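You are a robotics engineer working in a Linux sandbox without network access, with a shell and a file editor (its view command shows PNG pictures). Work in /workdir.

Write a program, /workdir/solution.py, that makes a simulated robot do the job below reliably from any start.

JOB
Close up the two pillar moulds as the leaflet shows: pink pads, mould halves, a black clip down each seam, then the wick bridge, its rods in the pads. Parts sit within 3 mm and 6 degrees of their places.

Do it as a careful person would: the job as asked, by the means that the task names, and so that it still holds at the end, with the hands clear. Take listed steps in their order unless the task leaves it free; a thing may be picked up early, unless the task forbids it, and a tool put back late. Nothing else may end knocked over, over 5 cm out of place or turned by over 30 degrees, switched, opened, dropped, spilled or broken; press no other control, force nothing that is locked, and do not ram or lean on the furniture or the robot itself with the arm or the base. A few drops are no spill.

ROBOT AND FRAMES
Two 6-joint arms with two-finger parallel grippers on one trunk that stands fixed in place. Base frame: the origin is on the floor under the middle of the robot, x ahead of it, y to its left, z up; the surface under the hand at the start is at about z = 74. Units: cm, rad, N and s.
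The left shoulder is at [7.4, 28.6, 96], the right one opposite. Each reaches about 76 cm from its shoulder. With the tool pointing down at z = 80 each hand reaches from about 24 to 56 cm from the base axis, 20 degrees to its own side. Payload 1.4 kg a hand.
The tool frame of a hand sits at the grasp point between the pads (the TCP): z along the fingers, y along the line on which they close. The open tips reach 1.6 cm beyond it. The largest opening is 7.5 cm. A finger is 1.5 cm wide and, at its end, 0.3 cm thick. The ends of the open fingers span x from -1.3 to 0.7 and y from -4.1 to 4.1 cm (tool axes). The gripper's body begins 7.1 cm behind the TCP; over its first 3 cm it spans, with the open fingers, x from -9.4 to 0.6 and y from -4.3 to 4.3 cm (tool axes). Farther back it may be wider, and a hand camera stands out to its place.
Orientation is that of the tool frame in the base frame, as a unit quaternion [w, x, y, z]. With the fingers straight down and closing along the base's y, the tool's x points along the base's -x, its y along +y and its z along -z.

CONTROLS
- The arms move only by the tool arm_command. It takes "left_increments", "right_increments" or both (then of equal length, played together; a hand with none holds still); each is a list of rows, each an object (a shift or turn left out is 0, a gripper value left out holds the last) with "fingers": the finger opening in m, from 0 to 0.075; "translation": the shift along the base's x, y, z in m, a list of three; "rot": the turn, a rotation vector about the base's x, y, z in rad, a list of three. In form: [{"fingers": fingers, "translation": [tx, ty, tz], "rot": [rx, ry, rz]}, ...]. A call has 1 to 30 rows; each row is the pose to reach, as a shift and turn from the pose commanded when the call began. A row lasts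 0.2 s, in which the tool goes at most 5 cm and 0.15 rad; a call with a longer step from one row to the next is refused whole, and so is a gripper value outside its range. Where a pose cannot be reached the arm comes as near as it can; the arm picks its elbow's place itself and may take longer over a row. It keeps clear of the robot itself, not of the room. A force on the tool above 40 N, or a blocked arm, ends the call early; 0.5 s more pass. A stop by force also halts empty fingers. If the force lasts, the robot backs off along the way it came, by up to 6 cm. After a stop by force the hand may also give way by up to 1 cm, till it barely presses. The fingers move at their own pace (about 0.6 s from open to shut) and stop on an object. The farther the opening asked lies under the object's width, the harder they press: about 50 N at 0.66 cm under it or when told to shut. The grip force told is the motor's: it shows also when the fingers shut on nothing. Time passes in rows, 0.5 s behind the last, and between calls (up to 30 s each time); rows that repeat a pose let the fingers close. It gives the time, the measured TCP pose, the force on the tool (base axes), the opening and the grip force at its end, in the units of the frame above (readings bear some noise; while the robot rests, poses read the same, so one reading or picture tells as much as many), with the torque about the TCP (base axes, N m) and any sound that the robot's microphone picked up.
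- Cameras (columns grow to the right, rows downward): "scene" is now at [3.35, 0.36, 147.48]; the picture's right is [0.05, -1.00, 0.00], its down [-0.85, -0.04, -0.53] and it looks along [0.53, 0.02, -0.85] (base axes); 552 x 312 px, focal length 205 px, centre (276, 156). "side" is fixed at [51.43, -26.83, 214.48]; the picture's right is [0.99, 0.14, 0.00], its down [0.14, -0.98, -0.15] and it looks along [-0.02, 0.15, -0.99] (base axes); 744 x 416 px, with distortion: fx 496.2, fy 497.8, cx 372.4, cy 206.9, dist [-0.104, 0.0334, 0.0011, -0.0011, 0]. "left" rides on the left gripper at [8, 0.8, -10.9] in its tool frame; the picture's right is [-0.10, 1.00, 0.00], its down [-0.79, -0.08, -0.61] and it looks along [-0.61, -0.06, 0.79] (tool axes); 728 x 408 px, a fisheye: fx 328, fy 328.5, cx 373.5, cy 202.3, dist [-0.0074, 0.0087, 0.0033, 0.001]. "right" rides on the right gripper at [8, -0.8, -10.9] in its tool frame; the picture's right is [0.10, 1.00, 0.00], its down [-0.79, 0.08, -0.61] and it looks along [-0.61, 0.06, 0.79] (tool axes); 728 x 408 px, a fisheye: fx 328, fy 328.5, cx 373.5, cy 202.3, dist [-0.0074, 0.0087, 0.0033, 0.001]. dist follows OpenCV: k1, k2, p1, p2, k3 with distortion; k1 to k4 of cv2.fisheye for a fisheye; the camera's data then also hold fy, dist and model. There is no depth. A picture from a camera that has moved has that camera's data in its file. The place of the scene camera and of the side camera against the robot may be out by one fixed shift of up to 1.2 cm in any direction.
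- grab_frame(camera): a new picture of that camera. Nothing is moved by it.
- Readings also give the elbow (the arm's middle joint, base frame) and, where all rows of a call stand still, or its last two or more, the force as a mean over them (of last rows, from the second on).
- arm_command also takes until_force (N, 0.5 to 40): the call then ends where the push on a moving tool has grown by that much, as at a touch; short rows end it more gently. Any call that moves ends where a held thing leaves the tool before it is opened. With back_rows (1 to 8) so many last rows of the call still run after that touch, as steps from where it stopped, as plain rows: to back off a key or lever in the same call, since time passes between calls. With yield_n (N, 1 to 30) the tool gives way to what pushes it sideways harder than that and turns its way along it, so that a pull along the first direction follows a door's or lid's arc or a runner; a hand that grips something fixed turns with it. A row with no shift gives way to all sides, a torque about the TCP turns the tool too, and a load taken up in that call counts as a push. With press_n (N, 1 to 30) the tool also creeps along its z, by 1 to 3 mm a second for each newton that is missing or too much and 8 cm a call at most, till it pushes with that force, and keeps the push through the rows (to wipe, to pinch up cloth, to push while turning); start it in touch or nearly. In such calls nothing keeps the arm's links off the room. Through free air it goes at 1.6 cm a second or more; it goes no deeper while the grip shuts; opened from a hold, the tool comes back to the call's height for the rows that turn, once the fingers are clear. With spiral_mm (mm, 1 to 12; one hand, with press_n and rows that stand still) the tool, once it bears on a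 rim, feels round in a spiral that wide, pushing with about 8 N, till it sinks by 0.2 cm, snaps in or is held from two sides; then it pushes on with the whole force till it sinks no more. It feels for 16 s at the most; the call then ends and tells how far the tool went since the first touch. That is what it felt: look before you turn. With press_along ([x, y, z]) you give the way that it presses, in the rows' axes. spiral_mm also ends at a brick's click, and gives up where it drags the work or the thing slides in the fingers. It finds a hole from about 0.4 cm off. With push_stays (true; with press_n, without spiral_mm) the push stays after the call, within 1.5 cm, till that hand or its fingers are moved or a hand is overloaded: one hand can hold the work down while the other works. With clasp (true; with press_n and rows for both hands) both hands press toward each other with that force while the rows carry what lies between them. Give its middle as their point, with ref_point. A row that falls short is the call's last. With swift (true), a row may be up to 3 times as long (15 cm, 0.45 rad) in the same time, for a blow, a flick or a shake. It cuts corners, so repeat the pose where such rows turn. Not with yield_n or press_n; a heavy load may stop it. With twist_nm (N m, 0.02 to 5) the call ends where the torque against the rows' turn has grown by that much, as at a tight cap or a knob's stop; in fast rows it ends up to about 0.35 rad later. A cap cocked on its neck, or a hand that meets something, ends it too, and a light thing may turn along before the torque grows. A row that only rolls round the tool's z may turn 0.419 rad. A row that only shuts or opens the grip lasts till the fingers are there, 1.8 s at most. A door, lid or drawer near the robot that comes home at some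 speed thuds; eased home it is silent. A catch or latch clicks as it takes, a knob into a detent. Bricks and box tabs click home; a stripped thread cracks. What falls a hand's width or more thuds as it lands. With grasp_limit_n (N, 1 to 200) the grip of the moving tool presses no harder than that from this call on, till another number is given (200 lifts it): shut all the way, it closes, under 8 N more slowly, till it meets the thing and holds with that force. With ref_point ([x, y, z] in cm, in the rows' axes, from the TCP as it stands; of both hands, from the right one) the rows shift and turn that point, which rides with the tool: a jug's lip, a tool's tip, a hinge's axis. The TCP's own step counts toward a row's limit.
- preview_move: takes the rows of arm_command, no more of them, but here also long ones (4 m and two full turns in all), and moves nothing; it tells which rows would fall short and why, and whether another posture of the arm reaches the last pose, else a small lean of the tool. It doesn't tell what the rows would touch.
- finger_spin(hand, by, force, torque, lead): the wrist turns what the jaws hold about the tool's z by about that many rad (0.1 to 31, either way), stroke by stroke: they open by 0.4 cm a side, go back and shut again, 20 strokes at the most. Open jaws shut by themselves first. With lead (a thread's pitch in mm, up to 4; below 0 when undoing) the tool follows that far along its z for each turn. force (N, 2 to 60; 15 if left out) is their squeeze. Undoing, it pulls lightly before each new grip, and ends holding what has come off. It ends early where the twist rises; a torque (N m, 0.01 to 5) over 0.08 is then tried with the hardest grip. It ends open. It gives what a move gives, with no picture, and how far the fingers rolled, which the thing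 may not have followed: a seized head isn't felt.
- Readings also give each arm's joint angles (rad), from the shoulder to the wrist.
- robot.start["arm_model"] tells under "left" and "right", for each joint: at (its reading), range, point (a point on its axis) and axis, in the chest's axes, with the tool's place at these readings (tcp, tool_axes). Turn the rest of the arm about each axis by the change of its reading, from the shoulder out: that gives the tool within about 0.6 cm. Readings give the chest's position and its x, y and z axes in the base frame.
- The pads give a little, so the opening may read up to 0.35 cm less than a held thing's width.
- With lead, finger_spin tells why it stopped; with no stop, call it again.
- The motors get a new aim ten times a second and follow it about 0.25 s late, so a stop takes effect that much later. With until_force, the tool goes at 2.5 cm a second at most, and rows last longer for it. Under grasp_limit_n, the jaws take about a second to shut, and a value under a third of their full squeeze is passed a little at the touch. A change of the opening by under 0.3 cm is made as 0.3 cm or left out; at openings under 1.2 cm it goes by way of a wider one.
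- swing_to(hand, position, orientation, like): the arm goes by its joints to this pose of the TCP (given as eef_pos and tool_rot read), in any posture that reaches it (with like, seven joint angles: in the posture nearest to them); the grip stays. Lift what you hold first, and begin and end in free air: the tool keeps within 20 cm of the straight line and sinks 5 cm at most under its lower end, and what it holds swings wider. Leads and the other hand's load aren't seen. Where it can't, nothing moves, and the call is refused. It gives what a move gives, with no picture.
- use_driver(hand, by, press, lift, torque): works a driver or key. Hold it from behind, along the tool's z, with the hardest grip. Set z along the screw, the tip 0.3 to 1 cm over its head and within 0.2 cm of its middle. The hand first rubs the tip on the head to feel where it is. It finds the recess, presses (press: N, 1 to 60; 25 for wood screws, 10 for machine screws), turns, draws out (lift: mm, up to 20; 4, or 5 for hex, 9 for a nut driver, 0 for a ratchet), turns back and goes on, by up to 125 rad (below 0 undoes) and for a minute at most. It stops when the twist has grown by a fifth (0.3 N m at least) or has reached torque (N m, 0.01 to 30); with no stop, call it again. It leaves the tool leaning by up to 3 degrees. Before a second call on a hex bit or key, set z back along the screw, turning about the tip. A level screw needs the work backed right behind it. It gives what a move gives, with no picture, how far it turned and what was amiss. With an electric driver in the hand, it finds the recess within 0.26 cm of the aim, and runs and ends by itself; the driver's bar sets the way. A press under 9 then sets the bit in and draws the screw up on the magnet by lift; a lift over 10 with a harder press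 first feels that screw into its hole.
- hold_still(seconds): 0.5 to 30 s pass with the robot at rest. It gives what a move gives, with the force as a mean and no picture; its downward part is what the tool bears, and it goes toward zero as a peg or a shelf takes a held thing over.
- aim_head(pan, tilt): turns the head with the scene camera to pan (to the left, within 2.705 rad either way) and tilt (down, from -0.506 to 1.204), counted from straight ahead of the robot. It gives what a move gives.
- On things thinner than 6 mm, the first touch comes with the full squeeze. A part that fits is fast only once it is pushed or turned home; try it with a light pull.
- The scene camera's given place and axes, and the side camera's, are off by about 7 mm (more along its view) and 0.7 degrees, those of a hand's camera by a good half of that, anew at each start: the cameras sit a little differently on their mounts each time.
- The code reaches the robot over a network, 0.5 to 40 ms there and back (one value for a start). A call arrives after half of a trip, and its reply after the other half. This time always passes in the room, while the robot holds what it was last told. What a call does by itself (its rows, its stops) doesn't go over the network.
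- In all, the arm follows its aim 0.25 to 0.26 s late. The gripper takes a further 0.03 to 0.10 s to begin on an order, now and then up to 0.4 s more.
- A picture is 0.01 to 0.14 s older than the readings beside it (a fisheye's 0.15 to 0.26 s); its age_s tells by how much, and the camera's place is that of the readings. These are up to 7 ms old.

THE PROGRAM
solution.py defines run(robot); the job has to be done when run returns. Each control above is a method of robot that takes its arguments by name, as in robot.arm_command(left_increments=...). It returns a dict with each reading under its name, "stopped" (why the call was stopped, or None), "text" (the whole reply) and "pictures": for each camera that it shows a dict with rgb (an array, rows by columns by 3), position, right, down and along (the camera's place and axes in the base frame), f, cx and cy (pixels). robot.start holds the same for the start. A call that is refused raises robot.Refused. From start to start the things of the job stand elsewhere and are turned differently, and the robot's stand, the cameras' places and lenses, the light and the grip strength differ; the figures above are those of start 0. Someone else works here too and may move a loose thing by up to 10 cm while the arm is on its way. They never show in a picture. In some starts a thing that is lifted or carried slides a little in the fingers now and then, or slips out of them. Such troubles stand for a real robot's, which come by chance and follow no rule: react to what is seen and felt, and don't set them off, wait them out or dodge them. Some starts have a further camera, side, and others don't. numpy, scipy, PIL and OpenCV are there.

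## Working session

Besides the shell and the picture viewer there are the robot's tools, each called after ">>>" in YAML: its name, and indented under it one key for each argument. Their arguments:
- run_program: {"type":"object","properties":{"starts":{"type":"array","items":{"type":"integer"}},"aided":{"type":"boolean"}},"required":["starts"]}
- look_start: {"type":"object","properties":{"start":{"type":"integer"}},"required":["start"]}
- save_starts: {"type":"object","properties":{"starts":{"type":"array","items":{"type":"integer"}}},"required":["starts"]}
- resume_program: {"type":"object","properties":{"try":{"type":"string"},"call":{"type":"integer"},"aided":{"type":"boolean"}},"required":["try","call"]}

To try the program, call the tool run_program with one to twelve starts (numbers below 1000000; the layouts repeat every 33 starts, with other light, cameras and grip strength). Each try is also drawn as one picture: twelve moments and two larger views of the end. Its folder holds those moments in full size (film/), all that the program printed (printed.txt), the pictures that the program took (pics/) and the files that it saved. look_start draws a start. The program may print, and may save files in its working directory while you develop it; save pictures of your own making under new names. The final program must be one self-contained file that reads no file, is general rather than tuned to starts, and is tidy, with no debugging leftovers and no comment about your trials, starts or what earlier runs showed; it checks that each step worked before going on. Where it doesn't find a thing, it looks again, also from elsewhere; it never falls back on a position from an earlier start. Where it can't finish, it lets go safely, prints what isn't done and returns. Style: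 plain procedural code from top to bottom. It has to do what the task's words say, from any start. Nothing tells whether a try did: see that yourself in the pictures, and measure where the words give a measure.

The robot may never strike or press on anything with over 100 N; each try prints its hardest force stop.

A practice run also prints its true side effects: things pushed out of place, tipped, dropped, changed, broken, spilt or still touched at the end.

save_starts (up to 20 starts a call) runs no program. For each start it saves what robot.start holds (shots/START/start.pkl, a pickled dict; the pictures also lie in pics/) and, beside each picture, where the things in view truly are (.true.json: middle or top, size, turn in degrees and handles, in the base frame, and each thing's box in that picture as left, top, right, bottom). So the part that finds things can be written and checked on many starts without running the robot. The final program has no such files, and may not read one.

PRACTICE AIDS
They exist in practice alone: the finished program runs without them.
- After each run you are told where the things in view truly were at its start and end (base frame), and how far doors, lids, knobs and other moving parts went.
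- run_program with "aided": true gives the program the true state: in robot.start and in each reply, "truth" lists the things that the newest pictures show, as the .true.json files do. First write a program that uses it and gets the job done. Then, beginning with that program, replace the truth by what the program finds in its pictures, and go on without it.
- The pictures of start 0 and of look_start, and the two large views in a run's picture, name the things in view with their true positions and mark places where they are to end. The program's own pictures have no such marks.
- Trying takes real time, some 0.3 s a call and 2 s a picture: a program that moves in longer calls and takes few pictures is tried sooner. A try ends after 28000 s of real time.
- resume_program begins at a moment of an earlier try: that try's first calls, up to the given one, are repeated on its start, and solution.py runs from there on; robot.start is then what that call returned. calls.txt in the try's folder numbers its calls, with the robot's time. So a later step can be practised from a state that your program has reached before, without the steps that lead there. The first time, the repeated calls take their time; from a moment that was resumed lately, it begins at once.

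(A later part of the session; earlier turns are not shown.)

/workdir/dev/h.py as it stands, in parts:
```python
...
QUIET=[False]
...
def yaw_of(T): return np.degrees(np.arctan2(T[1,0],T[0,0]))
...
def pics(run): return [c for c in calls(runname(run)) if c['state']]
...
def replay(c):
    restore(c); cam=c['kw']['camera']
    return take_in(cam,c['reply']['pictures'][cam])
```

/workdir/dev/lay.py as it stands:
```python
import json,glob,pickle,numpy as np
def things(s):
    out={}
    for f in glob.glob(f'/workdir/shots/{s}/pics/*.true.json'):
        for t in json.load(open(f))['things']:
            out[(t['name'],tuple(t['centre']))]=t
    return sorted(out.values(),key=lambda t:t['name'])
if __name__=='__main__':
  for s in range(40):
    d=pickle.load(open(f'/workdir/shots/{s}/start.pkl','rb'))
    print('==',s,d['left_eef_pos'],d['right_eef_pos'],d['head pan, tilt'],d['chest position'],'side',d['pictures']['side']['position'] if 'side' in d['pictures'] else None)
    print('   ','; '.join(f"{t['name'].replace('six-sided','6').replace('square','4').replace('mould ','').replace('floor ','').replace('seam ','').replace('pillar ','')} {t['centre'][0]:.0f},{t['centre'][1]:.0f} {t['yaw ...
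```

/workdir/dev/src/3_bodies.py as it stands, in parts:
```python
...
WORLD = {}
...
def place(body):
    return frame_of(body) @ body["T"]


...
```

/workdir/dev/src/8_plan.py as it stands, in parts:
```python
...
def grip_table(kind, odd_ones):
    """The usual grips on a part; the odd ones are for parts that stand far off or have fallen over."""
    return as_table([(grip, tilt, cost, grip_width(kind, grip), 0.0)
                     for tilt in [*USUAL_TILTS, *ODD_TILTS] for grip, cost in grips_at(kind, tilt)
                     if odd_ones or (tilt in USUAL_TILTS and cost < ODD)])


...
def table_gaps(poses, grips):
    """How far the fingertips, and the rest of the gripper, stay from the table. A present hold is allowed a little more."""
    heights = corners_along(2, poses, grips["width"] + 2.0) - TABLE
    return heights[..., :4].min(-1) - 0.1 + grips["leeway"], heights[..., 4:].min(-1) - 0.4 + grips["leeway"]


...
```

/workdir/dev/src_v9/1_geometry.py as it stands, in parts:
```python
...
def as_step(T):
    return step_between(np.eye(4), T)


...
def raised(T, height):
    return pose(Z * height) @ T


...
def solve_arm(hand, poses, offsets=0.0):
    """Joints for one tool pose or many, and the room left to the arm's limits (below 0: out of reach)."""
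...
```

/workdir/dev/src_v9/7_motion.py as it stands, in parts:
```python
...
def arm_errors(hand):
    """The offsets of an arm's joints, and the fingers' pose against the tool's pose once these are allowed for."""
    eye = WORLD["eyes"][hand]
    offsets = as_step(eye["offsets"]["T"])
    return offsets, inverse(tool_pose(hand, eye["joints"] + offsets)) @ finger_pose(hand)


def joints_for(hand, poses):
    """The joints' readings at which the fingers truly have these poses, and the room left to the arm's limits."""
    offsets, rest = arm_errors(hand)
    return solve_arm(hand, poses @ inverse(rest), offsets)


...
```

```bash
cd /workdir/dev; cat src/1_geometry.py src/3_bodies.py; cat h.py; cat why.py
```

```text
"""Close up the two pillar moulds: pads, rear halves, front halves, seam clips, wick bridge.

Every part has a shape model. The edges of these models are fitted to each picture, and one
Kalman filter keeps the poses of all parts together with the error of each hand's readings.
A part is gripped so that the arm can both pick it up and seat it, and is steered into its
seat by the hand's camera. Units are cm and rad; a pose is a 4 x 4 matrix.
"""
import functools

import cv2
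import numpy as np
from scipy.linalg import block_diag
from scipy.ndimage import gaussian_filter
from scipy.optimize import minimize
from scipy.spatial.transform import Rotation

TABLE, STAND_FRONT = 74.0, 16.7
X, Y, Z = np.eye(3)
DEG = np.pi / 180


# ---------------------------------------------------------------- poses

def pose(position=(0, 0, 0), turn=(0, 0, 0)):
    """The pose with this position and rotation vector."""
    T = np.eye(4)
    T[:3, :3] = cv2.Rodrigues(np.array(turn, float))[0]
    T[:3, 3] = position
    return T


def pose_from_axes(position, x, y, z):
    """The pose with this position and, as nearly as can be, these axes."""
    left, _, right = np.linalg.svd(np.column_stack([x, y, z]))
    T = pose(position)
    T[:3, :3] = left @ right
    return T


def inverse(T):
    return np.linalg.inv(T)


def apply(T, points):
    return np.asarray(points, float) @ T[:3, :3].T + T[:3, 3]


def nudged(T, step):
    """T shifted by step[:3] and turned about its own origin by step[3:]."""
    moved = pose(turn=step[3:]) @ T
    moved[:3, 3] = T[:3, 3] + step[:3]
    return moved


def step_between(start, end):
    """The step that nudges start onto end."""
    turn = Rotation.from_matrix(end[:3, :3] @ start[:3, :3].T).as_rotvec()
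    return np.r_[end[:3, 3] - start[:3, 3], turn]


def as_step(T):
    return step_between(np.eye(4), T)


def apart(start, end):
    """Distance and angle between two poses."""
    step = step_between(start, end)
    return np.linalg.norm(step[:3]), np.linalg.norm(step[3:])


def turned_about(T, pivot, turn):
    return pose(pivot, turn) @ pose(-np.asarray(pivot)) @ T


def raised(T, height):
    return pose(Z * height) @ T


def unit(vectors):
    return vectors / (np.linalg.norm(vectors, axis=-1, keepdims=True) + 1e-12)


# ---------------------------------------------------------------- arm kinematics

SIDE = {"left": 1, "right": -1}
SHOULDER = {hand: np.array([6.0, 30.0 * side, 96.0]) for hand, side in SIDE.items()}
SHOULDER_OUT, UPPER_ARM, WRIST_LINK = 2.0, 26.4, 7.4
FOREARM, FOREARM_BEND = np.hypot(24.5, 6.0), np.arctan2(6.0, 24.5)
WRIST_TO_TCP = np.array([4.4, 0.0, 16.63])
JOINT_LOW = np.array([-2.0, -1.536, 0.035, -1.536, -1.3, -2.059])     # the wrist's yaw is kept short of its dead point
JOINT_HIGH = np.array([2.0, 2.059, 3.054, 1.43, 1.3, 2.059])


def tool_pose(hand, joints):
    """The tool's pose for heading, shoulder, elbow, wrist pitch, wrist yaw and roll."""
    heading, shoulder, elbow, pitch, yaw, roll = joints
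    slopes = np.array([shoulder, shoulder + elbow - FOREARM_BEND, shoulder + elbow + pitch])
    links = np.array([UPPER_ARM, FOREARM, WRIST_LINK])
    wrist = pose([SHOULDER_OUT + links @ np.sin(slopes), 0, links @ np.cos(slopes)], Y * slopes[2])
    return (pose(SHOULDER[hand], Z * heading) @ wrist @ pose(turn=X * yaw) @ pose(turn=Z * roll)
            @ pose(WRIST_TO_TCP))


def joint_effects(hand, joints):
    """How the tool moves, in its own axes, when each joint turns."""
    back = inverse(tool_pose(hand, joints))
    return np.column_stack([as_step(back @ tool_pose(hand, joints + 1e-4 * turn)) * 1e4 for turn in np.eye(6)])


def solve_arm(hand, poses, offsets=0.0):
    """Joints for one tool pose or many, and the room left to the arm's limits (below 0: out of reach)."""
    R = poses[..., :3, :3]
    wrist = poses[..., :3, 3] - R @ WRIST_TO_TCP - SHOULDER[hand]
    heading = np.arctan2(wrist[..., 1], wrist[..., 0])
    cos, sin = np.cos(heading)[..., None], np.sin(heading)[..., None]
    outward = cos * R[..., 0, :] + sin * R[..., 1, :]
    across = cos * R[..., 1, :] - sin * R[..., 0, :]
    slope = np.arctan2(outward[..., 2], R[..., 2, 2]) % (2 * np.pi)
    out = np.hypot(wrist[..., 0], wrist[..., 1]) - SHOULDER_OUT - WRIST_LINK * np.sin(slope)
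    up = wrist[..., 2] - WRIST_LINK * np.cos(slope)
    span = np.hypot(out, up)
    bend = np.arccos(np.clip((span ** 2 - UPPER_ARM ** 2 - FOREARM ** 2) / (2 * UPPER_ARM * FOREARM), -1, 1))
    shoulder = np.arctan2(out, up) - np.arctan2(FOREARM * np.sin(bend), UPPER_ARM + FOREARM * np.cos(bend))
    elbow = bend + FOREARM_BEND
    joints = np.stack([heading, shoulder, elbow, slope - shoulder - elbow,
                       -np.arcsin(np.clip(across[..., 2], -1, 1)),
                       np.arctan2(across[..., 0], across[..., 1])], -1) - offsets
    room = np.minimum(joints - JOINT_LOW, JOINT_HIGH - joints).min(-1) - 0.025
    return joints, np.minimum(room, (UPPER_ARM + FOREARM - 0.25 - span) / 20)


# ---------------------------------------------------------------- what is known of the world
# A body is a thing, a camera mount or a pair of fingers. Its pose "T" counts from its parent,
# or from its "reading" if it has none. WORLD["cov"] is the joint covariance of all these poses.

WORLD = {}


def spread(across, height, tilt, turn, lever=(0, 0, 0)):
    """Covariance of a pose from its deviations in cm and degrees; the lever leads from its pivot to its origin."""
    swing = np.eye(6)
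    swing[:3, 3:] = np.cross(lever, np.eye(3))
    root = swing * [across, across, height, tilt * DEG, tilt * DEG, turn * DEG]
    return root @ root.T


def add_body(kind, T, cov, parent=None, **notes):
    body = {"kind": kind, "number": len(WORLD["bodies"]), "T": T, "parent": parent, "reading": np.eye(4),
            "state": "fixed", "seat": None, "seen": 0, "agrees": 0.0, "creases": 0.0, "strikes": 0,
            "begun": False, "set aside": 0, "fell": False, "offered": False, "detour": False,
            "slot": np.zeros(6), "hints": [], **notes}
    WORLD["bodies"].append(body)
    WORLD["cov"] = block_diag(WORLD["cov"], cov)
    return body


def rows_of(bodies):
    return np.concatenate([6 * body["number"] + np.arange(6) for body in bodies])


def cov_of(bodies):
    return WORLD["cov"][np.ix_(rows_of(bodies), rows_of(bodies))]


def loosen(body, cov):
    """Allow for the body having moved a little."""
    WORLD["cov"][np.ix_(rows_of([body]), rows_of([body]))] += cov


def relocate(body, world_pose, cov, parent=None):
    """Forget where the body was and begin anew from this pose."""
    body["T"] = world_pose if parent is None else inverse(place(parent)) @ world_pose
    body["parent"] = parent
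    WORLD["cov"][rows_of([body])] = 0
    WORLD["cov"][:, rows_of([body])] = 0
    loosen(body, cov)


def attach(thing, world_pose, play, parent, state):
    """Let a thing ride on a parent. In each picture it is then looked for anew, within this play."""
    relocate(thing, world_pose, play, parent)
    thing.update({"state": state, "rest": thing["T"], "first rest": thing["T"], "play": play})


def in_block():
    return place(WORLD["block"]) @ pose(Z * BRIDGE_IN_BLOCK)


def store(bridge):
    attach(bridge, in_block(), spread(0.1, 0.03, 1.5, 1), WORLD["block"], "stored")


def set_loose(thing, world_pose, cov):
    relocate(thing, world_pose, cov)
    thing.update({"state": "loose", "seat": None, "detour": False})


def frame_of(body):
    return body["reading"] if body["parent"] is None else place(body["parent"])


def place(body):
    return frame_of(body) @ body["T"]


def rides_on(body, carrier):
    return body is carrier or (body["parent"] is not None and rides_on(body["parent"], carrier))


def shape_of(body):
    if body["kind"] == "fingers":
        return gripper_shape(round(body["opening"] * 25) / 25)
    if body["kind"] == "clip" and body["state"] != "held" and place(body)[2, 3] > TABLE + 6:
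        return SHAPES["clip on a seam"]
    return SHAPES.get(body["kind"])


def middle_of(body):
    return apply(place(body), shape_of(body)["middle"])


def solids():
    """The bodies that have a shape and a known place."""
    return [body for body in WORLD["bodies"]
            if shape_of(body) and not any(rides_on(body, lost) for lost in things("lost"))]


def things(*states):
    return [body for body in WORLD["bodies"] if body["state"] in states]


def upended(kind):
    """The turn that swaps the two ends of a part and leaves its open side as it is."""
    return turned_about(np.eye(4), SHAPES[kind]["middle"], (X if kind == "clip" else Y) * np.pi)


def underside(kind, T):
    return apply(T, SHAPES[kind]["corners"])[:, 2].min()


def on_support(kind, T, level=TABLE):
    """T moved up or down till the thing rests on this level."""
    return raised(T, level - underside(kind, T))
# dev harness: loads the program's source and gives truth + drawing helpers
import glob,pickle,json,sys,time,traceback
sys.path.insert(0,'/workdir/dev')
QUIET=[False]
def TRACE(*a):
    if not QUIET[0]: print(*a)
def SNAP(*a,**k): pass
for f in sorted(glob.glob('/workdir/dev/'+__import__('os').environ.get('SRC','src')+'/*.py')): exec(compile(open(f).read(),f,'exec'))
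import lay
from mont import mont
np.set_printoptions(suppress=True,linewidth=200,precision=2)
NAMES={'pillar mould base':'base','six-sided floor pad':'pad6','square floor pad':'pad4','six-sided mould half':'half6','square mould half':'half4','seam clip':'clip','wick bridge':'bridge','rod block':'block'}
def truth_poses(ts):
    out=[]
    for t in ts:
        k=NAMES.get(t['name'])
        if k:
            T=pose(t['centre'],Z*t['yaw']*DEG)@pose(-SHAPES[k]['middle'])
            if t['tilt']<3: T[2,3]=t['foot_top_z'][0]
            out.append((k,T))
    return out
@functools.lru_cache(None)
def layout(s):
    ts=lay.things(s%33)
    out=truth_poses(ts)
    if not any(k=='block' for k,_ in out): out.append(('block',on_support('block',[T for k,T in out if k=='bridge'][0])))
    return out
PERIOD={'pad6':60,'pad4':90,'unread clip':90,'block':180,'loaded block':180,'bridge':180}
def yaw_of(T): return np.degrees(np.arctan2(T[1,0],T[0,0]))
def error_to(body,tr):
    k={'unread clip':'clip','loaded block':'block'}.get(body['kind'],body['kind']); P=place(body)
    T=min((T for kk,T in tr if kk==k),key=lambda T:np.linalg.norm(T[:3,3]-P[:3,3])); p=PERIOD.get(body['kind'],360)
    return P[:3,3]-T[:3,3],(yaw_of(P)-yaw_of(T)+p/2)%p-p/2
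def draw(view,scale=2,gamma=0.7,text=None):
    im=(255*(view['picture']['rgb'][:,:,::-1]/255.)**gamma).astype(np.uint8)
    im=cv2.resize(im,None,fx=scale,fy=scale,interpolation=cv2.INTER_CUBIC)
    m=visible_marks(view,[b for b in solids()])
    if len(m['owner']):
        px=project(view,mark_points(m)); off,found=find_edges(view,m,px,2.5)
        for p,o,f,ol in zip(px,off,found,m['outline']):
            c=((0,255,0) if ol else (255,255,0)) if f and abs(o)<1 else (0,255,255) if f else (0,0,255) if ol else (255,0,255)
            cv2.circle(im,tuple(np.round(((p+.5)*scale-.5)*16).astype(int)),12,c,-1,cv2.LINE_AA,4)
    if view['picture'].get('model')=='fisheye': im=im[::-1,::-1].copy()
    if text: cv2.putText(im,text,(4,16),0,0.55,(0,255,255),1,cv2.LINE_AA)
    return im
def classmap(view):
    cols=np.array([(180,180,0),(0,128,255),(180,80,255),(60,160,200),(255,255,255)],float)
    im=np.clip(np.stack(view['colours'],-1)@cols,0,255).astype(np.uint8)
    return im[::-1,::-1].copy() if view['picture'].get('model')=='fisheye' else im
def calls(run):
    f=open(sorted(glob.glob(f'/workdir/runs/{run}/calls.pkl')+glob.glob(f'/workdir/runs/{run}_*/calls.pkl'))[0],'rb'); out=[]
    while True:
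        try: out.append(pickle.load(f))
        except Exception: return out
def runname(r): return r.replace(':','_start')
def pics(run): return [c for c in calls(runname(run)) if c['state']]
def restore(c):
    WORLD.clear(); WORLD.update(pickle.loads(c['state']))
    WORLD.setdefault('refuted',[]); WORLD.setdefault('dead ends',0); WORLD.setdefault('out of bounds',np.zeros((0,3))); WORLD.setdefault('tried poses',[]); WORLD.setdefault('block',[b for b in WORLD['bodies'] if b['kind']=='block'][0])
    for b in WORLD['bodies']:
        for k,v in {'fell':False,'offered':False,'begun':False,'detour':False,'set aside':False,'seat':None,'bad grips':[],'strikes':0,'hints':[],'slot':np.zeros(6)}.items(): b.setdefault(k,v)
        if 'rest' in b: b.setdefault('first rest',b['rest'])
        if 'slot' in b and len(b['slot'])==4: b['slot']=np.zeros(6) if b['kind']!='clip' else np.array([0,-1,-1,-1,-1,0.])
    upgrade()
def upgrade():
    for cam,e in WORLD['eyes'].items():
        if 'offsets' not in e:
            e['offsets']=add_body('error',np.eye(4),HAND_ERRORS[1])
            e['joints']=solve_arm(cam,e['reading'])[0] if cam in SIDE else e['joints']
            e['effects']=joint_effects(cam,e['joints']) if cam in SIDE else np.zeros((6,6))
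def replay(c):
    restore(c); cam=c['kw']['camera']
    return take_in(cam,c['reply']['pictures'][cam])
import sys; A=sys.argv[1:]; sys.argv=sys.argv[:1]
__name__='x'; exec(open('/workdir/dev/mock.py').read())
S=int(A[0]); real=plan_move
def plan_move(thing,seats):
    try: return real(thing,seats)
    except Setback:
        G,tilts,_=grips_for(thing['kind'])[:3]; P=place(thing)@G; print(thing['kind'],place(thing)[:3,3])
        for h in SIDE:
            room=np.minimum(solve_arm(h,P)[1],solve_arm(h,raised(P,1))[1]); H=(P[:,2,:3]@GRIPPER_CORNERS.T+P[:,2,3:]-TABLE)[:,4:].min(1)
            for i in np.flatnonzero((room>-.08)&(H>-.6)):
                gs={b['kind']:round(gripper_gaps(P[[i]],apply(place(b),CLOUDS[b['kind']]),grip_width(thing['kind']))[0],1) for b in solids() if b is not thing and b['kind'] in CLOUDS and gripper_gaps(P[[i]],apply(place(b),CLOUDS[b['kind']]),grip_width(thing['kind']))[0]<1}
                print(' ',h,tilts[i],room[i].round(3),'cam',H[i].round(1),gs,solve_arm(h,P[i])[0])
        sys.exit()
run(Robot(layout(S)))
```

```bash
cd /workdir/dev; cat src/7_motion.py; cat build.py; cat ed.py; cat smoke.py; cat mall.sh
```

```text
# ---------------------------------------------------------------- moving the arms

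PINCH = np.array([0.2, 0.0, 1.0])     # the middle of the fingers' hold, in tool axes
CARRY_LEVEL = TABLE + 13.5
PARKED = {hand: np.array([0.8 * side, -0.25, 1.9, 1.2, 0, 0]) for hand, side in SIDE.items()}
LEANS = np.array(sorted(np.arange(-30, 70, 0.25), key=abs)) * DEG
WIND_UP = np.array([0.012, -0.018, -0.016, 0.032, 0.028, 0.018])
# The outermost points of a shut gripper, the four of the fingertips first, each with its share of the opening.
GRIPPER_CORNERS = np.array([[x, side * y, z, side * share] for x, y, z, share in (
    (0.7, 0.2, 1.6, 0.5), (-0.3, 0.2, 1.6, 0.5), (-10.0, 4.7, -5.7, 0.15), (1.0, 4.7, -6.6, 0.2),
    (8.7, 2.2, -9.8, 0), (10.2, 2.2, -11.7, 0)) for side in (-1, 1)])


class Setback(Exception):
    """A step did not work; the part is to be looked for and tried again."""


def note(reply):
    """Keep the readings of a reply."""
    for hand, arm in WORLD["arms"].items():
        turn = Rotation.from_quat(np.roll(reply[hand + "_tool_rot"], -1)).as_rotvec()
        arm["eye"]["reading"] = pose(reply[hand + "_eef_pos"], turn)
        arm["fingers"]["opening"] = max(reply[hand + "_gripper_width"], 0)
        joints = solve_arm(hand, arm["eye"]["reading"])[0]
        allow_for_motion(arm["eye"], joints, joint_effects(hand, joints))
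    allow_for_motion(WORLD["eyes"]["scene"], np.array(reply["head pan, tilt"]), np.zeros((6, 6)))


def finger_pose(hand):
    return place(WORLD["arms"][hand]["fingers"])


def held_by(hand):
    return next((thing for thing in things("held") if thing["parent"] is WORLD["arms"][hand]["fingers"]), None)


def arm_errors(hand):
    """The offsets of an arm's joints, and the fingers' pose against the tool's pose once these are allowed for."""
    eye = WORLD["eyes"][hand]
    offsets = as_step(eye["offsets"]["T"])
    return offsets, inverse(tool_pose(hand, eye["joints"] + offsets)) @ finger_pose(hand)


def joints_for(hand, poses):
    """The joints' readings at which the fingers truly have these poses, and the room left to the arm's limits."""
    offsets, rest = arm_errors(hand)
    return solve_arm(hand, poses @ inverse(rest), offsets)


def fingers_at(hand, joints):
    offsets, rest = arm_errors(hand)
    return tool_pose(hand, joints + offsets) @ rest


def play(hand, commands, opening=None):
    """Command these poses, one a row."""
    arm = WORLD["arms"][hand]
    for first in range(0, len(commands), 22):
        chunk = commands[first:first + 22]
        steps = [step_between(arm["command"], T) for T in chunk]
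        grip = {} if opening is None else {"fingers": float(opening) / 100}
        rows = [{"translation": (step[:3] / 100).tolist(), "rot": step[3:].tolist(), **grip} for step in steps]
        reply = WORLD["robot"].arm_command(**{hand + "_increments": rows})
        note(reply)
        arm["command"] = arm["eye"]["reading"] if reply["stopped"] else chunk[-1]
        if reply["stopped"]:
            raise Setback(reply["stopped"])


def rows_along(hand, nodes, speed=4.0):
    """Rows that lead from the present command through these commands, beginning and ending gently."""
    nodes = [WORLD["arms"][hand]["command"]] + list(nodes)
    steps = np.array([step_between(a, b) for a, b in zip(nodes, nodes[1:])])
    elbow_way = 16 * abs(np.diff(solve_arm(hand, np.array(nodes))[0][:, 2]))
    ways = np.maximum(np.linalg.norm(steps[:, :3], axis=1), elbow_way)
    lengths = np.maximum(ways / speed, np.linalg.norm(steps[:, 3:], axis=1) / 0.135)
    ends = np.r_[0, np.cumsum(lengths + 1e-6)]
    count = int(np.ceil(ends[-1])) + 2
    pace = np.minimum(np.minimum(np.arange(count), np.arange(count)[::-1]) + 1, 3)
    marks = np.interp(np.cumsum(pace) / pace.sum() * ends[-1], ends, np.arange(len(nodes))) - 1e-9
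    return [nudged(nodes[int(mark)], steps[int(mark)] * (mark % 1)) for mark in marks]


def command_for(hand, goal):
    """The command that should take the fingers to a pose close by, the arm trailing it as it does now."""
    return nudged(WORLD["arms"][hand]["command"], step_between(finger_pose(hand), goal))


def glide(hand, goal, speed=1.0):
    rows = rows_along(hand, [command_for(hand, goal)], speed)
    play(hand, rows + rows[-1:])


def lagging(hand):
    distance, angle = apart(WORLD["arms"][hand]["command"], WORLD["arms"][hand]["eye"]["reading"])
    return distance > 1.8 or angle > 4 * DEG


def ease_off(hand):
    """Stop pushing, and stay put. If the arm still lags then, the robot has given up a command by itself."""
    arm = WORLD["arms"][hand]
    play(hand, rows_along(hand, [arm["eye"]["reading"]], 1.0))
    if lagging(hand):
        TRACE("resync", apart(arm["command"], arm["eye"]["reading"]))
        arm["command"] = arm["eye"]["reading"]


def steer(hand, goal):
    """Come down on a pose close by, every joint arriving from the same side each time, so that its slack repeats."""
    joints = solve_arm(hand, command_for(hand, within_reach(hand, goal)))[0]
    way = [tool_pose(hand, np.clip(joints + share * WIND_UP, JOINT_LOW, JOINT_HIGH)) for share in (1, 0.6, 0.3, 0.1, 0, 0)]
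    play(hand, rows_along(hand, way[:1], 2.0) + way)
    lag = step_between(way[-1], WORLD["arms"][hand]["eye"]["reading"])[:3]
    if lag[2] > 1.5 or np.linalg.norm(lag) > 2.5:
        ease_off(hand)
        raise Setback("the hand meets something")


def set_fingers(hand, opening):
    play(hand, [WORLD["arms"][hand]["command"]] * 3, opening)


def corners_along(axis, poses, openings):
    """One coordinate of the gripper's corners, for each pose of the fingers."""
    rows = poses[..., axis, :]
    return rows[..., :3] @ GRIPPER_CORNERS[:, :3].T + rows[..., 3:] + (rows[..., 1] * openings)[..., None] * GRIPPER_CORNERS[:, 3]


def lowest_point(hand, T):
    """The height of the lowest point of the gripper and its load, with the fingers at this pose."""
    thing, lowest = held_by(hand), corners_along(2, T, 7.5).min()
    return min(lowest, underside(thing["kind"], T @ thing["T"])) if thing else lowest


def first_in_reach(hand, poses):
    return poses[np.minimum(joints_for(hand, np.asarray(poses))[1], 0).argmax()]


def within_reach(hand, T):
    """This pose of the fingers, leaned about the foot of their load no more than the arm needs."""
    thing = held_by(hand)
    pivot = apply(T, thing["T"][:3, 3] if thing else PINCH)
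    axis = unit(np.cross(apply(T, -WRIST_TO_TCP) - SHOULDER[hand], Z))
    leaned = np.tile(pose(pivot), (len(LEANS), 1, 1))
    leaned[:, :3, :3] = Rotation.from_rotvec(np.outer(LEANS, axis)).as_matrix()
    return first_in_reach(hand, leaned @ pose(-pivot) @ T)


def upward(T):
    """The way up from a pose. Close to the robot's stand it slants away from that."""
    return unit(Z + X * np.clip((STAND_FRONT + 5 - T[0, 3]) / 4, 0, 0.7))


def way_out(thing, T):
    """The direction in which open fingers at this pose leave a part: along a mould's wall, else up in their own plane."""
    if thing["kind"].startswith("half"):
        return place(thing)[:3, 2]
    return unit(upward(T) - upward(T) @ T[:3, 1] * T[:3, 1] - abs(T[2, 1]) * 3 * T[:3, 2])


def way_up(hand, T):
    """Poses of the fingers from T straight up to where all is clear of the things on the table."""
    way, lift = [within_reach(hand, T)], 0
    while lowest_point(hand, way[-1]) < CARRY_LEVEL and lift < 25:
        lift += min(1.5, CARRY_LEVEL + 0.2 - lowest_point(hand, way[-1]))
        way.append(within_reach(hand, raised(T, lift)))
    return way


def clear_of_clutter(T):
    """This pose of the fingers, drawn back from the tall things at the far side of the table."""
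    poses = np.array([pose(-X * back) @ T for back in range(12)])
    return poses[np.minimum(gripper_gaps(poses, WORLD["clutter"], 4), 1.5).argmax()]


def travel(hand, goal, opening=None):
    """Take the fingers up, across and down to a pose."""
    up, down = way_up(hand, finger_pose(hand)), way_up(hand, goal)[::-1]
    ends = np.clip(joints_for(hand, np.array([up[-1], down[0]]))[0], JOINT_LOW, JOINT_HIGH)
    across = [way_up(hand, clear_of_clutter(fingers_at(hand, joints)))[-1] for joints in np.linspace(*ends, 14)[1:-1]]
    way = joints_for(hand, np.array(up[1:] + across + down))[0]
    rows = rows_along(hand, [tool_pose(hand, joints) for joints in way])
    play(hand, rows + rows[-1:], opening)
    if lagging(hand):
        TRACE("lagging", apart(WORLD["arms"][hand]["command"], WORLD["arms"][hand]["eye"]["reading"]))
        ease_off(hand)


def park(hand):
    """Take an arm out of the other's way and out of the head's view."""
    goal = fingers_at(hand, PARKED[hand])
    if apart(finger_pose(hand), goal)[0] > 4:
        travel(hand, goal)
"""build.py [final] | [resume RUN PIC script]  -> /workdir/solution.py"""
import sys,glob,re,pickle,base64,zlib
src=''.join(open(f).read().rstrip('\n')+'\n\n\n' for f in sorted(glob.glob('/workdir/dev/src/*.py'))).rstrip('\n')+'\n'
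def calls(run):
    f=open(glob.glob(f'/workdir/runs/{run}/calls.pkl')[0],'rb')
    while True:
        try: yield pickle.load(f)
        except Exception: return
if sys.argv[1:2]==['final']:
    src=re.sub(r'^ *TRACE\(.*\n','',src,flags=re.M)
else:
    src+=open('/workdir/dev/tail.py').read()
    if sys.argv[1:2]==['drops']:
        D=[]
        for a in sys.argv[2:]:
            n,l=a.split('='); st=pickle.load(open(f'/workdir/shots/{n}/start.pkl','rb'))
            D.append((list(st['left_eef_pos'])+list(st['right_eef_pos']),[(x.split(':')[0],float(x.split(':')[1])) for x in l.split(',')]))
        src+='DROPS=%r\n'%D+open('/workdir/dev/drops.py').read()
    if sys.argv[1:2]==['resume']:
        pics=[c for c in calls(sys.argv[2]) if c['state']]; c=pics[int(sys.argv[3])]
        src+='RESUME=%r\n'%base64.b64encode(zlib.compress(c['state']))+open(sys.argv[4]).read()
        print('resume at call',c['n']-1)
compile(src,'s','exec'); open('/workdir/solution.py','w').write(src); print(src.count('\n'),'lines')
import glob
def sub(old,new,count=1):
    hits=[f for f in sorted(glob.glob('/workdir/dev/src/*.py')) if old in open(f).read()]
    n=sum(open(f).read().count(old) for f in hits)
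    assert n==count or (count==0 and n),(n,old)
    for f in hits:
        s=open(f).read(); open(f,'w').write(s.replace(old,new))
def func(name,new):
    """replace a whole top-level function (new='' deletes it)"""
    import re
    for f in sorted(glob.glob('/workdir/dev/src/*.py')):
        s=open(f).read(); m=re.search(r'^def %s\(.*?(?=^\S|\Z)'%name,s,re.M|re.S)
        if m:
            new=new.strip('\n'); open(f,'w').write((s[:m.start()]+(new+'\n\n\n' if new else '')+s[m.end():]).rstrip('\n')+'\n'); return
    raise KeyError(name)
exec(open('/workdir/dev/h.py').read())
QUIET[0]=True
for r in sys.argv[1:] or ['016:22']:
    for c in pics(r)[::4]: replay(c)
print('smoke ok')
cd /workdir; export OMP_NUM_THREADS=1
python dev/mock.py $(seq 0 16) > /tmp/m0.txt 2>&1 &
python dev/mock.py $(seq 17 32) > /tmp/m1.txt 2>&1; wait; cat /tmp/m0.txt /tmp/m1.txt | sed 's/no grip reaches it/NG/g' | cut -c1-330
```

```bash
cd /workdir; for d in runs/*_start1 runs/*_start34 runs/*_start100 runs/*_start133 runs/*_start67; do echo "== $d"; [ -f $d/trace.txt ] && grep -E "pad6" $d/trace.txt | cut -c1-170 | head -12; [ -f $d/printed.txt ] && head -5 $d/printed.txt | cut -c1-150; done 2>/dev/null | tail -120
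```

```text
== runs/002_start1
== runs/007_start1
== runs/011_start1
[4 p0 t8] search pad6 0.9 [73.2 -5.7 74. ]
[4 p0 t8] plan pad6 loose right tilt 56 extra 0.0 cost 9.09 direct 9.09 pick 2.92 seat 1.91 None
[31 p10 t55] search pad6 0.9 [72.3 -5.9 74. ]
[31 p10 t55] plan pad6 loose left tilt -28 extra 0.0 cost inf direct inf pick inf seat 1.91 None
[31 p10 t55] plan pad6 loose left tilt -28 extra 0.0 cost inf direct inf pick inf seat 1.91 None
[31 p10 t55] plan pad6 loose left tilt -28 extra 0.0 cost inf direct inf pick inf seat 1.91 None
[31 p10 t55] plan pad6 loose left tilt -28 extra 0.0 cost inf direct inf pick inf seat 1.91 None
[31 p10 t55] plan pad6 loose left tilt -28 extra 0.0 cost inf direct inf pick inf seat 1.91 None
[31 p10 t55] plan pad6 loose left tilt -28 extra 0.0 cost inf direct inf pick inf seat 1.91 None
[31 p10 t55] plan pad6 loose left tilt -28 extra 0.0 cost inf direct inf pick inf seat 1.91 None
[31 p10 t55] plan pad6 loose left tilt -28 extra 0.0 cost inf direct inf pick inf seat 1.91 None
[31 p10 t55] plan pad6 loose left tilt -28 extra 0.0 cost inf direct inf pick inf seat 1.91 None
Not done: six-sided pad, square pad, rear six-sided half, rear square half, front six-sided half, front square half, six-sided mould's inner clip, squ
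== runs/012_start1
[4 p0 t8] search pad6 1.17 [73.2 -5.7 74. ]
[4 p0 t8] plan pad6 loose right tilt 56 extra 0.0 cost 11.0 direct 15.65 pick 4.99 seat 2.21 [ 50. -44.]
[24 p8 t49] plan pad6 loose right tilt 56 extra 0.0 cost 8.07 direct 12.72 pick 2.06 seat 2.28 [53. -5.]
[39 p15 t74] plan pad6 held right tilt 0 extra 0 cost 6.54 direct 6.54 pick 0.0 seat 2.36 None
[43 p16 t83] plan pad6 held right tilt 0 extra 0 cost 6.54 direct 6.54 pick 0.0 seat 2.36 None
[86 p34 t150] seated pad6 [-0.5 -0.2  0.1 -0.1 -0.  -0.2] 3 1.0
six-sided pad: the hand meets something
front square half: something has been moved
front square half: the hand meets something
Both moulds are closed up.
== runs/013_start1
[4 p0 t8] search pad6 1.16 [73.2 -5.7 74. ]
[4 p0 t8] plan pad6 loose right tilt 56 extra 0.0 cost 12.62 direct 18.22 pick 6.56 seat 2.21 [ 47. -47.]
[24 p8 t44] plan pad6 loose right tilt 56 extra 0.0 cost 8.28 direct 13.92 pick 2.26 seat 2.28 [53. -5.]
[37 p14 t66] plan pad6 held right tilt 0 extra 0 cost 7.54 direct 7.54 pick 0.0 seat 2.36 None
[37 p14 t66] plan pad6 held right tilt 0 extra 0.0 cost 1007.54 direct 1007.54 pick 0.0 seat 2.36 None
[37 p14 t66] plan pad6 held right tilt 0 extra 0 cost 7.54 direct 7.54 pick 0.0 seat 2.36 None
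[42 p15 t83] plan pad6 held right tilt 0 extra 0 cost 7.54 direct 7.54 pick 0.0 seat 2.29 None
[84 p32 t147] seated pad6 [-0.3 -0.   0.3  0.2 -0.2 -0. ] 6 0.96
six-sided pad: no grip reaches it
six-sided pad: the hand meets something
square pad: something has been moved
square mould's outer clip: something has been moved
wick bridge: the fingers missed the part
== runs/014_start1
[4 p0 t8] search pad6 1.16 [73.2 -5.7 74. ]
[4 p0 t8] plan pad6 loose right tilt 56 extra 0.0 cost 14.74 direct 20.4 pick 8.74 seat 2.21 [ 50. -44.]
[28 p10 t52] plan pad6 loose right tilt 56 extra 0.0 cost 8.27 direct 13.91 pick 2.25 seat 2.28 [53. -5.]
[41 p16 t73] plan pad6 held right tilt 0 extra 0 cost 5.44 direct 7.54 pick 0.0 seat 2.36 [53. -5.]
[52 p20 t90] plan pad6 loose right tilt 24 extra 0 cost 2.76 direct 2.76 pick 0.0 seat 2.29 None
[58 p23 t99] reconsider pad6 11 68 0.94 68 0.96 0.93 0.0 0
[61 p24 t103] plan pad6 held right tilt 0 extra 0 cost 2.05 direct 2.05 pick 0.0 seat 2.05 None
[80 p32 t130] seated pad6 [ 0.1  0.1  0.7 -0.1 -0.   0.2] 40 0.98
wick bridge: stopped in row 8 (left hand): the held thing left the tool; the commanded pose is now the measured one
wick bridge: the part slipped out of the fingers
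wick bridge: something has been moved
wick bridge: something has been moved
wick bridge: something has been moved
== runs/015_start1
[4 p0 t8] search pad6 1.18 [73.2 -5.7 74. ]
[4 p0 t8] plan pad6 loose right tilt 56 extra 0.0 cost 15.01 direct 20.67 pick 9.01 seat 2.21 [ 50. -44.]
[28 p10 t50] plan pad6 loose right tilt 56 extra 4.0 cost 12.81 direct 22.41 pick 6.75 seat 2.36 [53. -5.]
[43 p17 t75] plan pad6 held right tilt 0 extra 0 cost 4.74 direct 7.54 pick 0.0 seat 2.36 [53. -5.]
[54 p21 t100] plan pad6 loose right tilt 28 extra 0 cost 2.39 direct 2.39 pick 0.0 seat 2.36 None
[60 p24 t110] reconsider pad6 14 68 0.93 68 0.94 0.92 0.0 0
[63 p25 t113] plan pad6 held right tilt 0 extra 0 cost 1.67 direct 1.67 pick 0.0 seat 1.67 None
[77 p31 t132] seated pad6 [ 0.6  0.7  0.9 -0.3 -0.1  0.4] 41 0.96
Both moulds are closed up.
== runs/017_start34
[4 p0 t8] search pad6 1.11 [70.4 -5.5 74. ]
[4 p0 t8] plan pad6 loose right tilt 56 extra 0 cost 7.08 direct 7.09 pick 1.25 seat 2.05 [ 50. -44.]
[9 p2 t20] nearby pad6 14 loose 67 0.0 50 0.0 [0. 0.]
[9 p2 t20] forget pad6 14
[9 p2 t20] search pad6 0.13 [71.7 -5.6 74. ]
[16 p3 t32] search pad6 1.11 [71.7 -5.5 74. ]
[16 p3 t32] plan pad6 loose right tilt 56 extra 0.0 cost 13.22 direct 18.89 pick 7.23 seat 2.21 [ 50. -44.]
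[38 p12 t68] plan pad6 loose right tilt 56 extra 0.0 cost 12.01 direct 17.61 pick 5.95 seat 2.28 [53. -5.]
six-sided pad: something has been moved
["pictures"][camera])
  File "solution.py", line 1115, in take_in
    track(view)
    ~~~~~^^^^^^
== runs/018_start34
[4 p0 t8] search pad6 1.13 [70.5 -5.5 74. ]
[4 p0 t8] plan pad6 loose right tilt 56 extra 0.0 cost 13.17 direct 14.3 pick 7.32 seat 2.07 [ 50. -44.]
[24 p8 t45] plan pad6 loose right tilt 56 extra 0 cost 7.5 direct 13.08 pick 1.42 seat 2.28 [53. -5.]
[39 p15 t67] plan pad6 held right tilt 0 extra 0 cost 5.43 direct 7.54 pick 0.0 seat 2.36 [53. -5.]
[53 p20 t92] plan pad6 loose right tilt 28 extra 0 cost 2.36 direct 2.36 pick 0.0 seat 2.36 None
[62 p24 t108] plan pad6 held right tilt 0 extra 0 cost 1.88 direct 1.88 pick 0.0 seat 1.88 None
[76 p30 t128] seated pad6 [-0.2  0.2  0.6 -0.3 -0.1 -0.4] 43 0.96
square pad: FORCED drop of pad4
square pad: the part slipped out of the fingers
six-sided mould's inner clip: FORCED drop of clip
six-sided mould's inner clip: the part slipped out of the fingers
six-sided mould's inner clip: something has been moved
== runs/019_start100
Both moulds are closed up.
== runs/025_start133
six-sided pad: no grip reaches it
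six-sided pad: no grip reaches it
six-sided pad: no grip reaches it
square pad: something has been moved
Both moulds are closed up.
== runs/027_start133
[4 p0 t8] search pad6 1.09 [74.  -5.9 74. ]
[4 p0 t8] plan pad6 loose left tilt -28 extra 0.0 cost inf direct inf pick inf seat 2.32 None
[6 p1 t16] search pad6 0.94 [73.4 -5.8 74. ]
[6 p1 t16] plan pad6 loose left tilt -28 extra 0.0 cost inf direct inf pick inf seat 2.36 None
[9 p2 t25] search pad6 0.9 [73.4 -5.9 74. ]
[9 p2 t25] plan pad6 loose right tilt 56 extra 4.0 cost 17.35 direct 26.81 pick 11.15 seat 2.36 [ 50. -44.]
[27 p9 t55] plan pad6 loose left tilt -28 extra 0.0 cost inf direct inf pick inf seat 2.36 None
[29 p10 t60] search pad6 0.86 [73.6 -5.9 74. ]
[29 p10 t60] plan pad6 loose left tilt -28 extra 0.0 cost inf direct inf pick inf seat 2.36 None
[31 p11 t63] search pad6 0.84 [73.6 -5.9 74. ]
[31 p11 t63] plan pad6 loose left tilt -28 extra 0.0 cost inf direct inf pick inf seat 2.36 None
[35 p12 t75] search pad6 0.87 [73.5 -5.9 74. ]
six-sided pad: no grip reaches it
six-sided pad: no grip reaches it
six-sided pad: no grip reaches it
six-sided pad: no grip reaches it
six-sided pad: no grip reaches it
== runs/*_start67
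```

```bash
cd /workdir/dev; export OMP_NUM_THREADS=1; cat > t_reach.py <<'E'
exec(open('/workdir/dev/h.py').read())
QUIET[0]=True
for run in sys.argv[1:]:
  P=pics(run)
  for i,c in enumerate(P[:14]):
    replay(c)
    pad=[b for b in WORLD['bodies'] if b['kind']=='pad6'][0]
    if pad['state']!='loose' or place(pad)[0,3]<65: continue
    g=grip_table('pad6',True); T=place(pad); poses=T@g['pose']
    tips,rest=table_gaps(poses,g)
    hand='right'
    j,r0=joints_for(hand,poses); r1=joints_for(hand,raised(poses,0.3))[1]; room=np.minimum(r0,r1)
    rn=solve_arm(hand,poses)[1]
    score=np.minimum(room*10,np.minimum(tips,rest))
    print(run,i,c['kw']['camera'],T[:3,3],round(yaw_of(T),1),'off',np.degrees(arm_errors(hand)[0]).round(1),'rest',(as_step(arm_errors(hand)[1])*[1,1,1,57,57,57]).round(1),'base',place(WORLD['base'])[:3,3])
    for k in np.argsort(-score)[:3]:
        print('     tilt',g['tilt'][k],'cost',g['cost'][k],'room',r0[k].round(3),r1[k].round(3),'nominal',rn[k].round(3),'tips',tips[k].round(2),'rest',rest[k].round(2),j[k])
E
python t_reach.py 027:133
```

```text
027:133 0 scene [73.35 -5.79 74.  ] 59.0 off [0. 0. 0. 0. 0. 0.] rest [ 0.  0. -0.  0.  0.  0.] base [ 55.42 -21.09  74.  ]
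     tilt 56 cost 4.0 room -0.007 -0.007 nominal -0.007 tips 1.43 rest 0.69 [0.42 1.54 0.37 0.3  0.36 0.26]
     tilt 56 cost 8.0 room -0.015 -0.014 nominal -0.015 tips 0.9 rest 0.16 [ 0.31  1.62  0.24  0.32 -0.16 -0.11]
     tilt 56 cost 0.0 room -0.025 -0.025 nominal -0.025 tips 1.43 rest 0.69 [0.42 1.6  0.24 0.37 0.36 0.26]
027:133 1 right [73.37 -5.85 74.02] 3.1 off [ 0.2 -0.3 -0.1 -2.7  1.2 -2.2] rest [ 0.2  0.1 -0.5 -1.1 -0.5 -0.3] base [ 55.49 -20.98  74.  ]
     tilt 56 cost 4.0 room -0.022 -0.022 nominal 0.015 tips 1.44 rest 0.71 [0.4  1.61 0.24 0.41 0.29 0.25]
     tilt 56 cost 0.0 room -0.041 -0.04 nominal -0.004 tips 1.44 rest 0.71 [0.4  1.61 0.24 0.41 0.29 0.25]
     tilt 60 cost 4.0 room 0.038 0.039 nominal 0.075 tips 1.44 rest -0.43 [0.41 1.44 0.64 0.11 0.31 0.23]
027:133 2 right [73.38 -5.93 74.02] 3.2 off [ 0.3 -0.3 -0.1 -2.9  1.6 -2.2] rest [ 0.   0.  -0.4 -0.  -0.  -0.2] base [ 55.51 -21.04  73.99]
     tilt 56 cost 4.0 room 0.001 0.002 nominal 0.017 tips 1.44 rest 0.71 [0.4  1.51 0.45 0.29 0.26 0.24]
     tilt 56 cost 0.0 room -0.018 -0.017 nominal -0.002 tips 1.44 rest 0.71 [0.4  1.61 0.24 0.4  0.26 0.24]
     tilt 56 cost 8.0 room -0.043 -0.042 nominal -0.026 tips 0.92 rest 0.18 [ 0.29  1.62  0.24  0.38 -0.26 -0.12]
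027:133 3 right [73.48 -5.93 74.  ] 3.1 off [ 0.4 -0.3 -0.1 -3.1  1.8 -2.2] rest [ 0.2  0.3 -0.2 -0.1 -0.4 -0.4] base [ 55.6  -21.05  73.99]
     tilt 56 cost 4.0 room -0.002 -0.001 nominal 0.011 tips 1.43 rest 0.69 [0.39 1.52 0.43 0.32 0.25 0.25]
     tilt 56 cost 0.0 room -0.02 -0.02 nominal -0.007 tips 1.43 rest 0.69 [0.39 1.61 0.24 0.41 0.25 0.25]
     tilt 60 cost 4.0 room 0.059 0.06 nominal 0.071 tips 1.43 rest -0.45 [0.4  1.4  0.71 0.07 0.27 0.23]
027:133 4 right [73.49 -5.93 74.01] 3.0 off [ 0.4 -0.2 -0.1 -3.1  1.8 -2.2] rest [ 0.2  0.3 -0.2 -0.  -0.5 -0.3] base [ 55.6  -21.06  73.99]
     tilt 56 cost 4.0 room -0.005 -0.005 nominal 0.011 tips 1.43 rest 0.69 [0.39 1.53 0.39 0.34 0.25 0.25]
     tilt 56 cost 0.0 room -0.024 -0.023 nominal -0.008 tips 1.43 rest 0.69 [0.39 1.6  0.24 0.42 0.25 0.25]
     tilt 60 cost 4.0 room 0.056 0.057 nominal 0.07 tips 1.43 rest -0.45 [0.4  1.41 0.7  0.08 0.27 0.23]
027:133 5 right [73.47 -5.92 74.01] 2.9 off [ 0.4 -0.2 -0.1 -3.1  1.8 -2.2] rest [ 0.2  0.2 -0.3 -0.2 -0.5 -0.3] base [ 55.6  -21.06  73.98]
     tilt 56 cost 4.0 room -0.009 -0.008 nominal 0.011 tips 1.43 rest 0.69 [0.39 1.55 0.35 0.36 0.26 0.25]
     tilt 56 cost 0.0 room -0.027 -0.027 nominal -0.008 tips 1.43 rest 0.69 [0.39 1.61 0.24 0.42 0.26 0.25]
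     tilt 60 cost 4.0 room 0.052 0.053 nominal 0.071 tips 1.43 rest -0.45 [0.4  1.41 0.69 0.09 0.28 0.23]
027:133 6 right [73.49 -5.92 74.01] 2.9 off [ 0.4 -0.2 -0.1 -3.1  1.8 -2.2] rest [ 0.2  0.3 -0.2 -0.2 -0.3 -0.3] base [ 55.62 -21.06  73.98]
     tilt 56 cost 4.0 room -0.005 -0.005 nominal 0.01 tips 1.43 rest 0.7 [0.39 1.53 0.39 0.34 0.26 0.25]
     tilt 56 cost 0.0 room -0.024 -0.024 nominal -0.009 tips 1.43 rest 0.7 [0.39 1.61 0.24 0.41 0.26 0.25]
     tilt 60 cost 4.0 room 0.056 0.056 nominal 0.07 tips 1.43 rest -0.44 [0.4  1.41 0.7  0.08 0.28 0.23]
027:133 7 right [73.57 -5.9  74.  ] 2.9 off [ 0.4 -0.2 -0.  -3.3  1.8 -2.3] rest [ 0.3  0.3 -0.1  0.1 -0.6 -0.5] base [ 55.66 -21.01  73.98]
     tilt 56 cost 4.0 room -0.008 -0.007 nominal 0.006 tips 1.43 rest 0.69 [0.39 1.54 0.36 0.36 0.25 0.25]
     tilt 56 cost 0.0 room -0.026 -0.026 nominal -0.013 tips 1.43 rest 0.69 [0.39 1.6  0.24 0.42 0.25 0.25]
     tilt 60 cost 4.0 room 0.054 0.055 nominal 0.066 tips 1.43 rest -0.45 [0.4  1.41 0.7  0.09 0.27 0.23]
027:133 8 right [73.59 -5.9  74.  ] 2.9 off [ 0.4 -0.3 -0.  -3.3  1.8 -2.3] rest [ 0.2  0.3 -0.   0.1 -0.6 -0.5] base [ 55.66 -21.01  73.97]
     tilt 56 cost 4.0 room -0.002 -0.002 nominal 0.005 tips 1.42 rest 0.69 [0.39 1.51 0.42 0.33 0.25 0.25]
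     tilt 56 cost 0.0 room -0.021 -0.02 nominal -0.014 tips 1.42 rest 0.69 [0.39 1.6  0.24 0.42 0.25 0.25]
     tilt 60 cost 0.0 room 0.041 0.042 nominal 0.046 tips 1.42 rest -0.45 [0.4  1.43 0.65 0.12 0.27 0.23]
027:133 9 right [73.61 -5.89 74.  ] 2.9 off [ 0.4 -0.2 -0.  -3.3  1.8 -2.4] rest [ 0.3  0.3 -0.1  0.2 -0.5 -0.6] base [ 55.68 -20.99  73.97]
     tilt 56 cost 4.0 room -0.008 -0.007 nominal 0.004 tips 1.43 rest 0.69 [0.39 1.54 0.36 0.36 0.25 0.25]
     tilt 56 cost 0.0 room -0.026 -0.026 nominal -0.015 tips 1.43 rest 0.69 [0.39 1.6  0.24 0.42 0.25 0.25]
     tilt 60 cost 0.0 room 0.035 0.036 nominal 0.045 tips 1.42 rest -0.45 [0.4  1.44 0.63 0.13 0.27 0.23]
027:133 10 right [73.59 -5.93 74.01] 3.0 off [ 0.4 -0.2  0.  -3.4  1.8 -2.3] rest [ 0.   0.1 -0.3  0.1 -0.   0. ] base [ 55.7  -21.03  73.98]
     tilt 56 cost 4.0 room -0.006 -0.005 nominal 0.006 tips 1.43 rest 0.69 [0.4  1.54 0.39 0.33 0.26 0.24]
     tilt 56 cost 0.0 room -0.024 -0.024 nominal -0.013 tips 1.43 rest 0.69 [0.39 1.61 0.24 0.41 0.25 0.24]
     tilt 60 cost 4.0 room 0.054 0.055 nominal 0.066 tips 1.43 rest -0.45 [0.4  1.42 0.69 0.08 0.27 0.22]
027:133 11 right [73.59 -5.94 74.02] 3.9 off [ 0.4 -0.3  0.  -3.4  1.8 -2.3] rest [ 0.1  0.  -0.2 -0.1 -0.6 -0. ] base [ 55.7  -21.03  73.98]
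     tilt 56 cost 4.0 room -0.005 -0.004 nominal 0.011 tips 1.44 rest 0.7 [0.39 1.53 0.39 0.34 0.24 0.23]
     tilt 56 cost 0.0 room -0.024 -0.023 nominal -0.008 tips 1.44 rest 0.7 [0.39 1.61 0.24 0.42 0.24 0.23]
     tilt 60 cost 0.0 room 0.038 0.038 nominal 0.052 tips 1.44 rest -0.44 [0.4  1.44 0.63 0.12 0.26 0.22]
027:133 12 left [73.53 -5.85 74.  ] 2.8 off [ 0.5 -0.3  0.1 -3.4  1.8 -2.3] rest [ 0.1  0.1 -0.3 -0.2 -0.3 -0.2] base [ 55.64 -20.98  73.98]
     tilt 56 cost 4.0 room -0.008 -0.008 nominal 0.006 tips 1.43 rest 0.69 [0.4  1.55 0.36 0.36 0.27 0.25]
     tilt 56 cost 0.0 room -0.027 -0.026 nominal -0.012 tips 1.43 rest 0.69 [0.39 1.61 0.24 0.42 0.26 0.25]
     tilt 60 cost 4.0 room 0.052 0.053 nominal 0.066 tips 1.43 rest -0.45 [0.4  1.42 0.69 0.09 0.28 0.23]
027:133 13 left [73.49 -5.82 74.01] 2.7 off [ 0.5 -0.2  0.1 -3.5  1.8 -2.3] rest [ 0.1  0.1 -0.3 -0.2 -0.3 -0.2] base [ 55.63 -20.94  73.98]
     tilt 56 cost 4.0 room -0.009 -0.008 nominal 0.007 tips 1.43 rest 0.7 [0.4  1.56 0.35 0.36 0.27 0.25]
     tilt 56 cost 0.0 room -0.027 -0.027 nominal -0.012 tips 1.43 rest 0.7 [0.39 1.61 0.24 0.42 0.27 0.25]
     tilt 60 cost 4.0 room 0.051 0.052 nominal 0.067 tips 1.43 rest -0.44 [0.4  1.42 0.68 0.09 0.29 0.23]
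```

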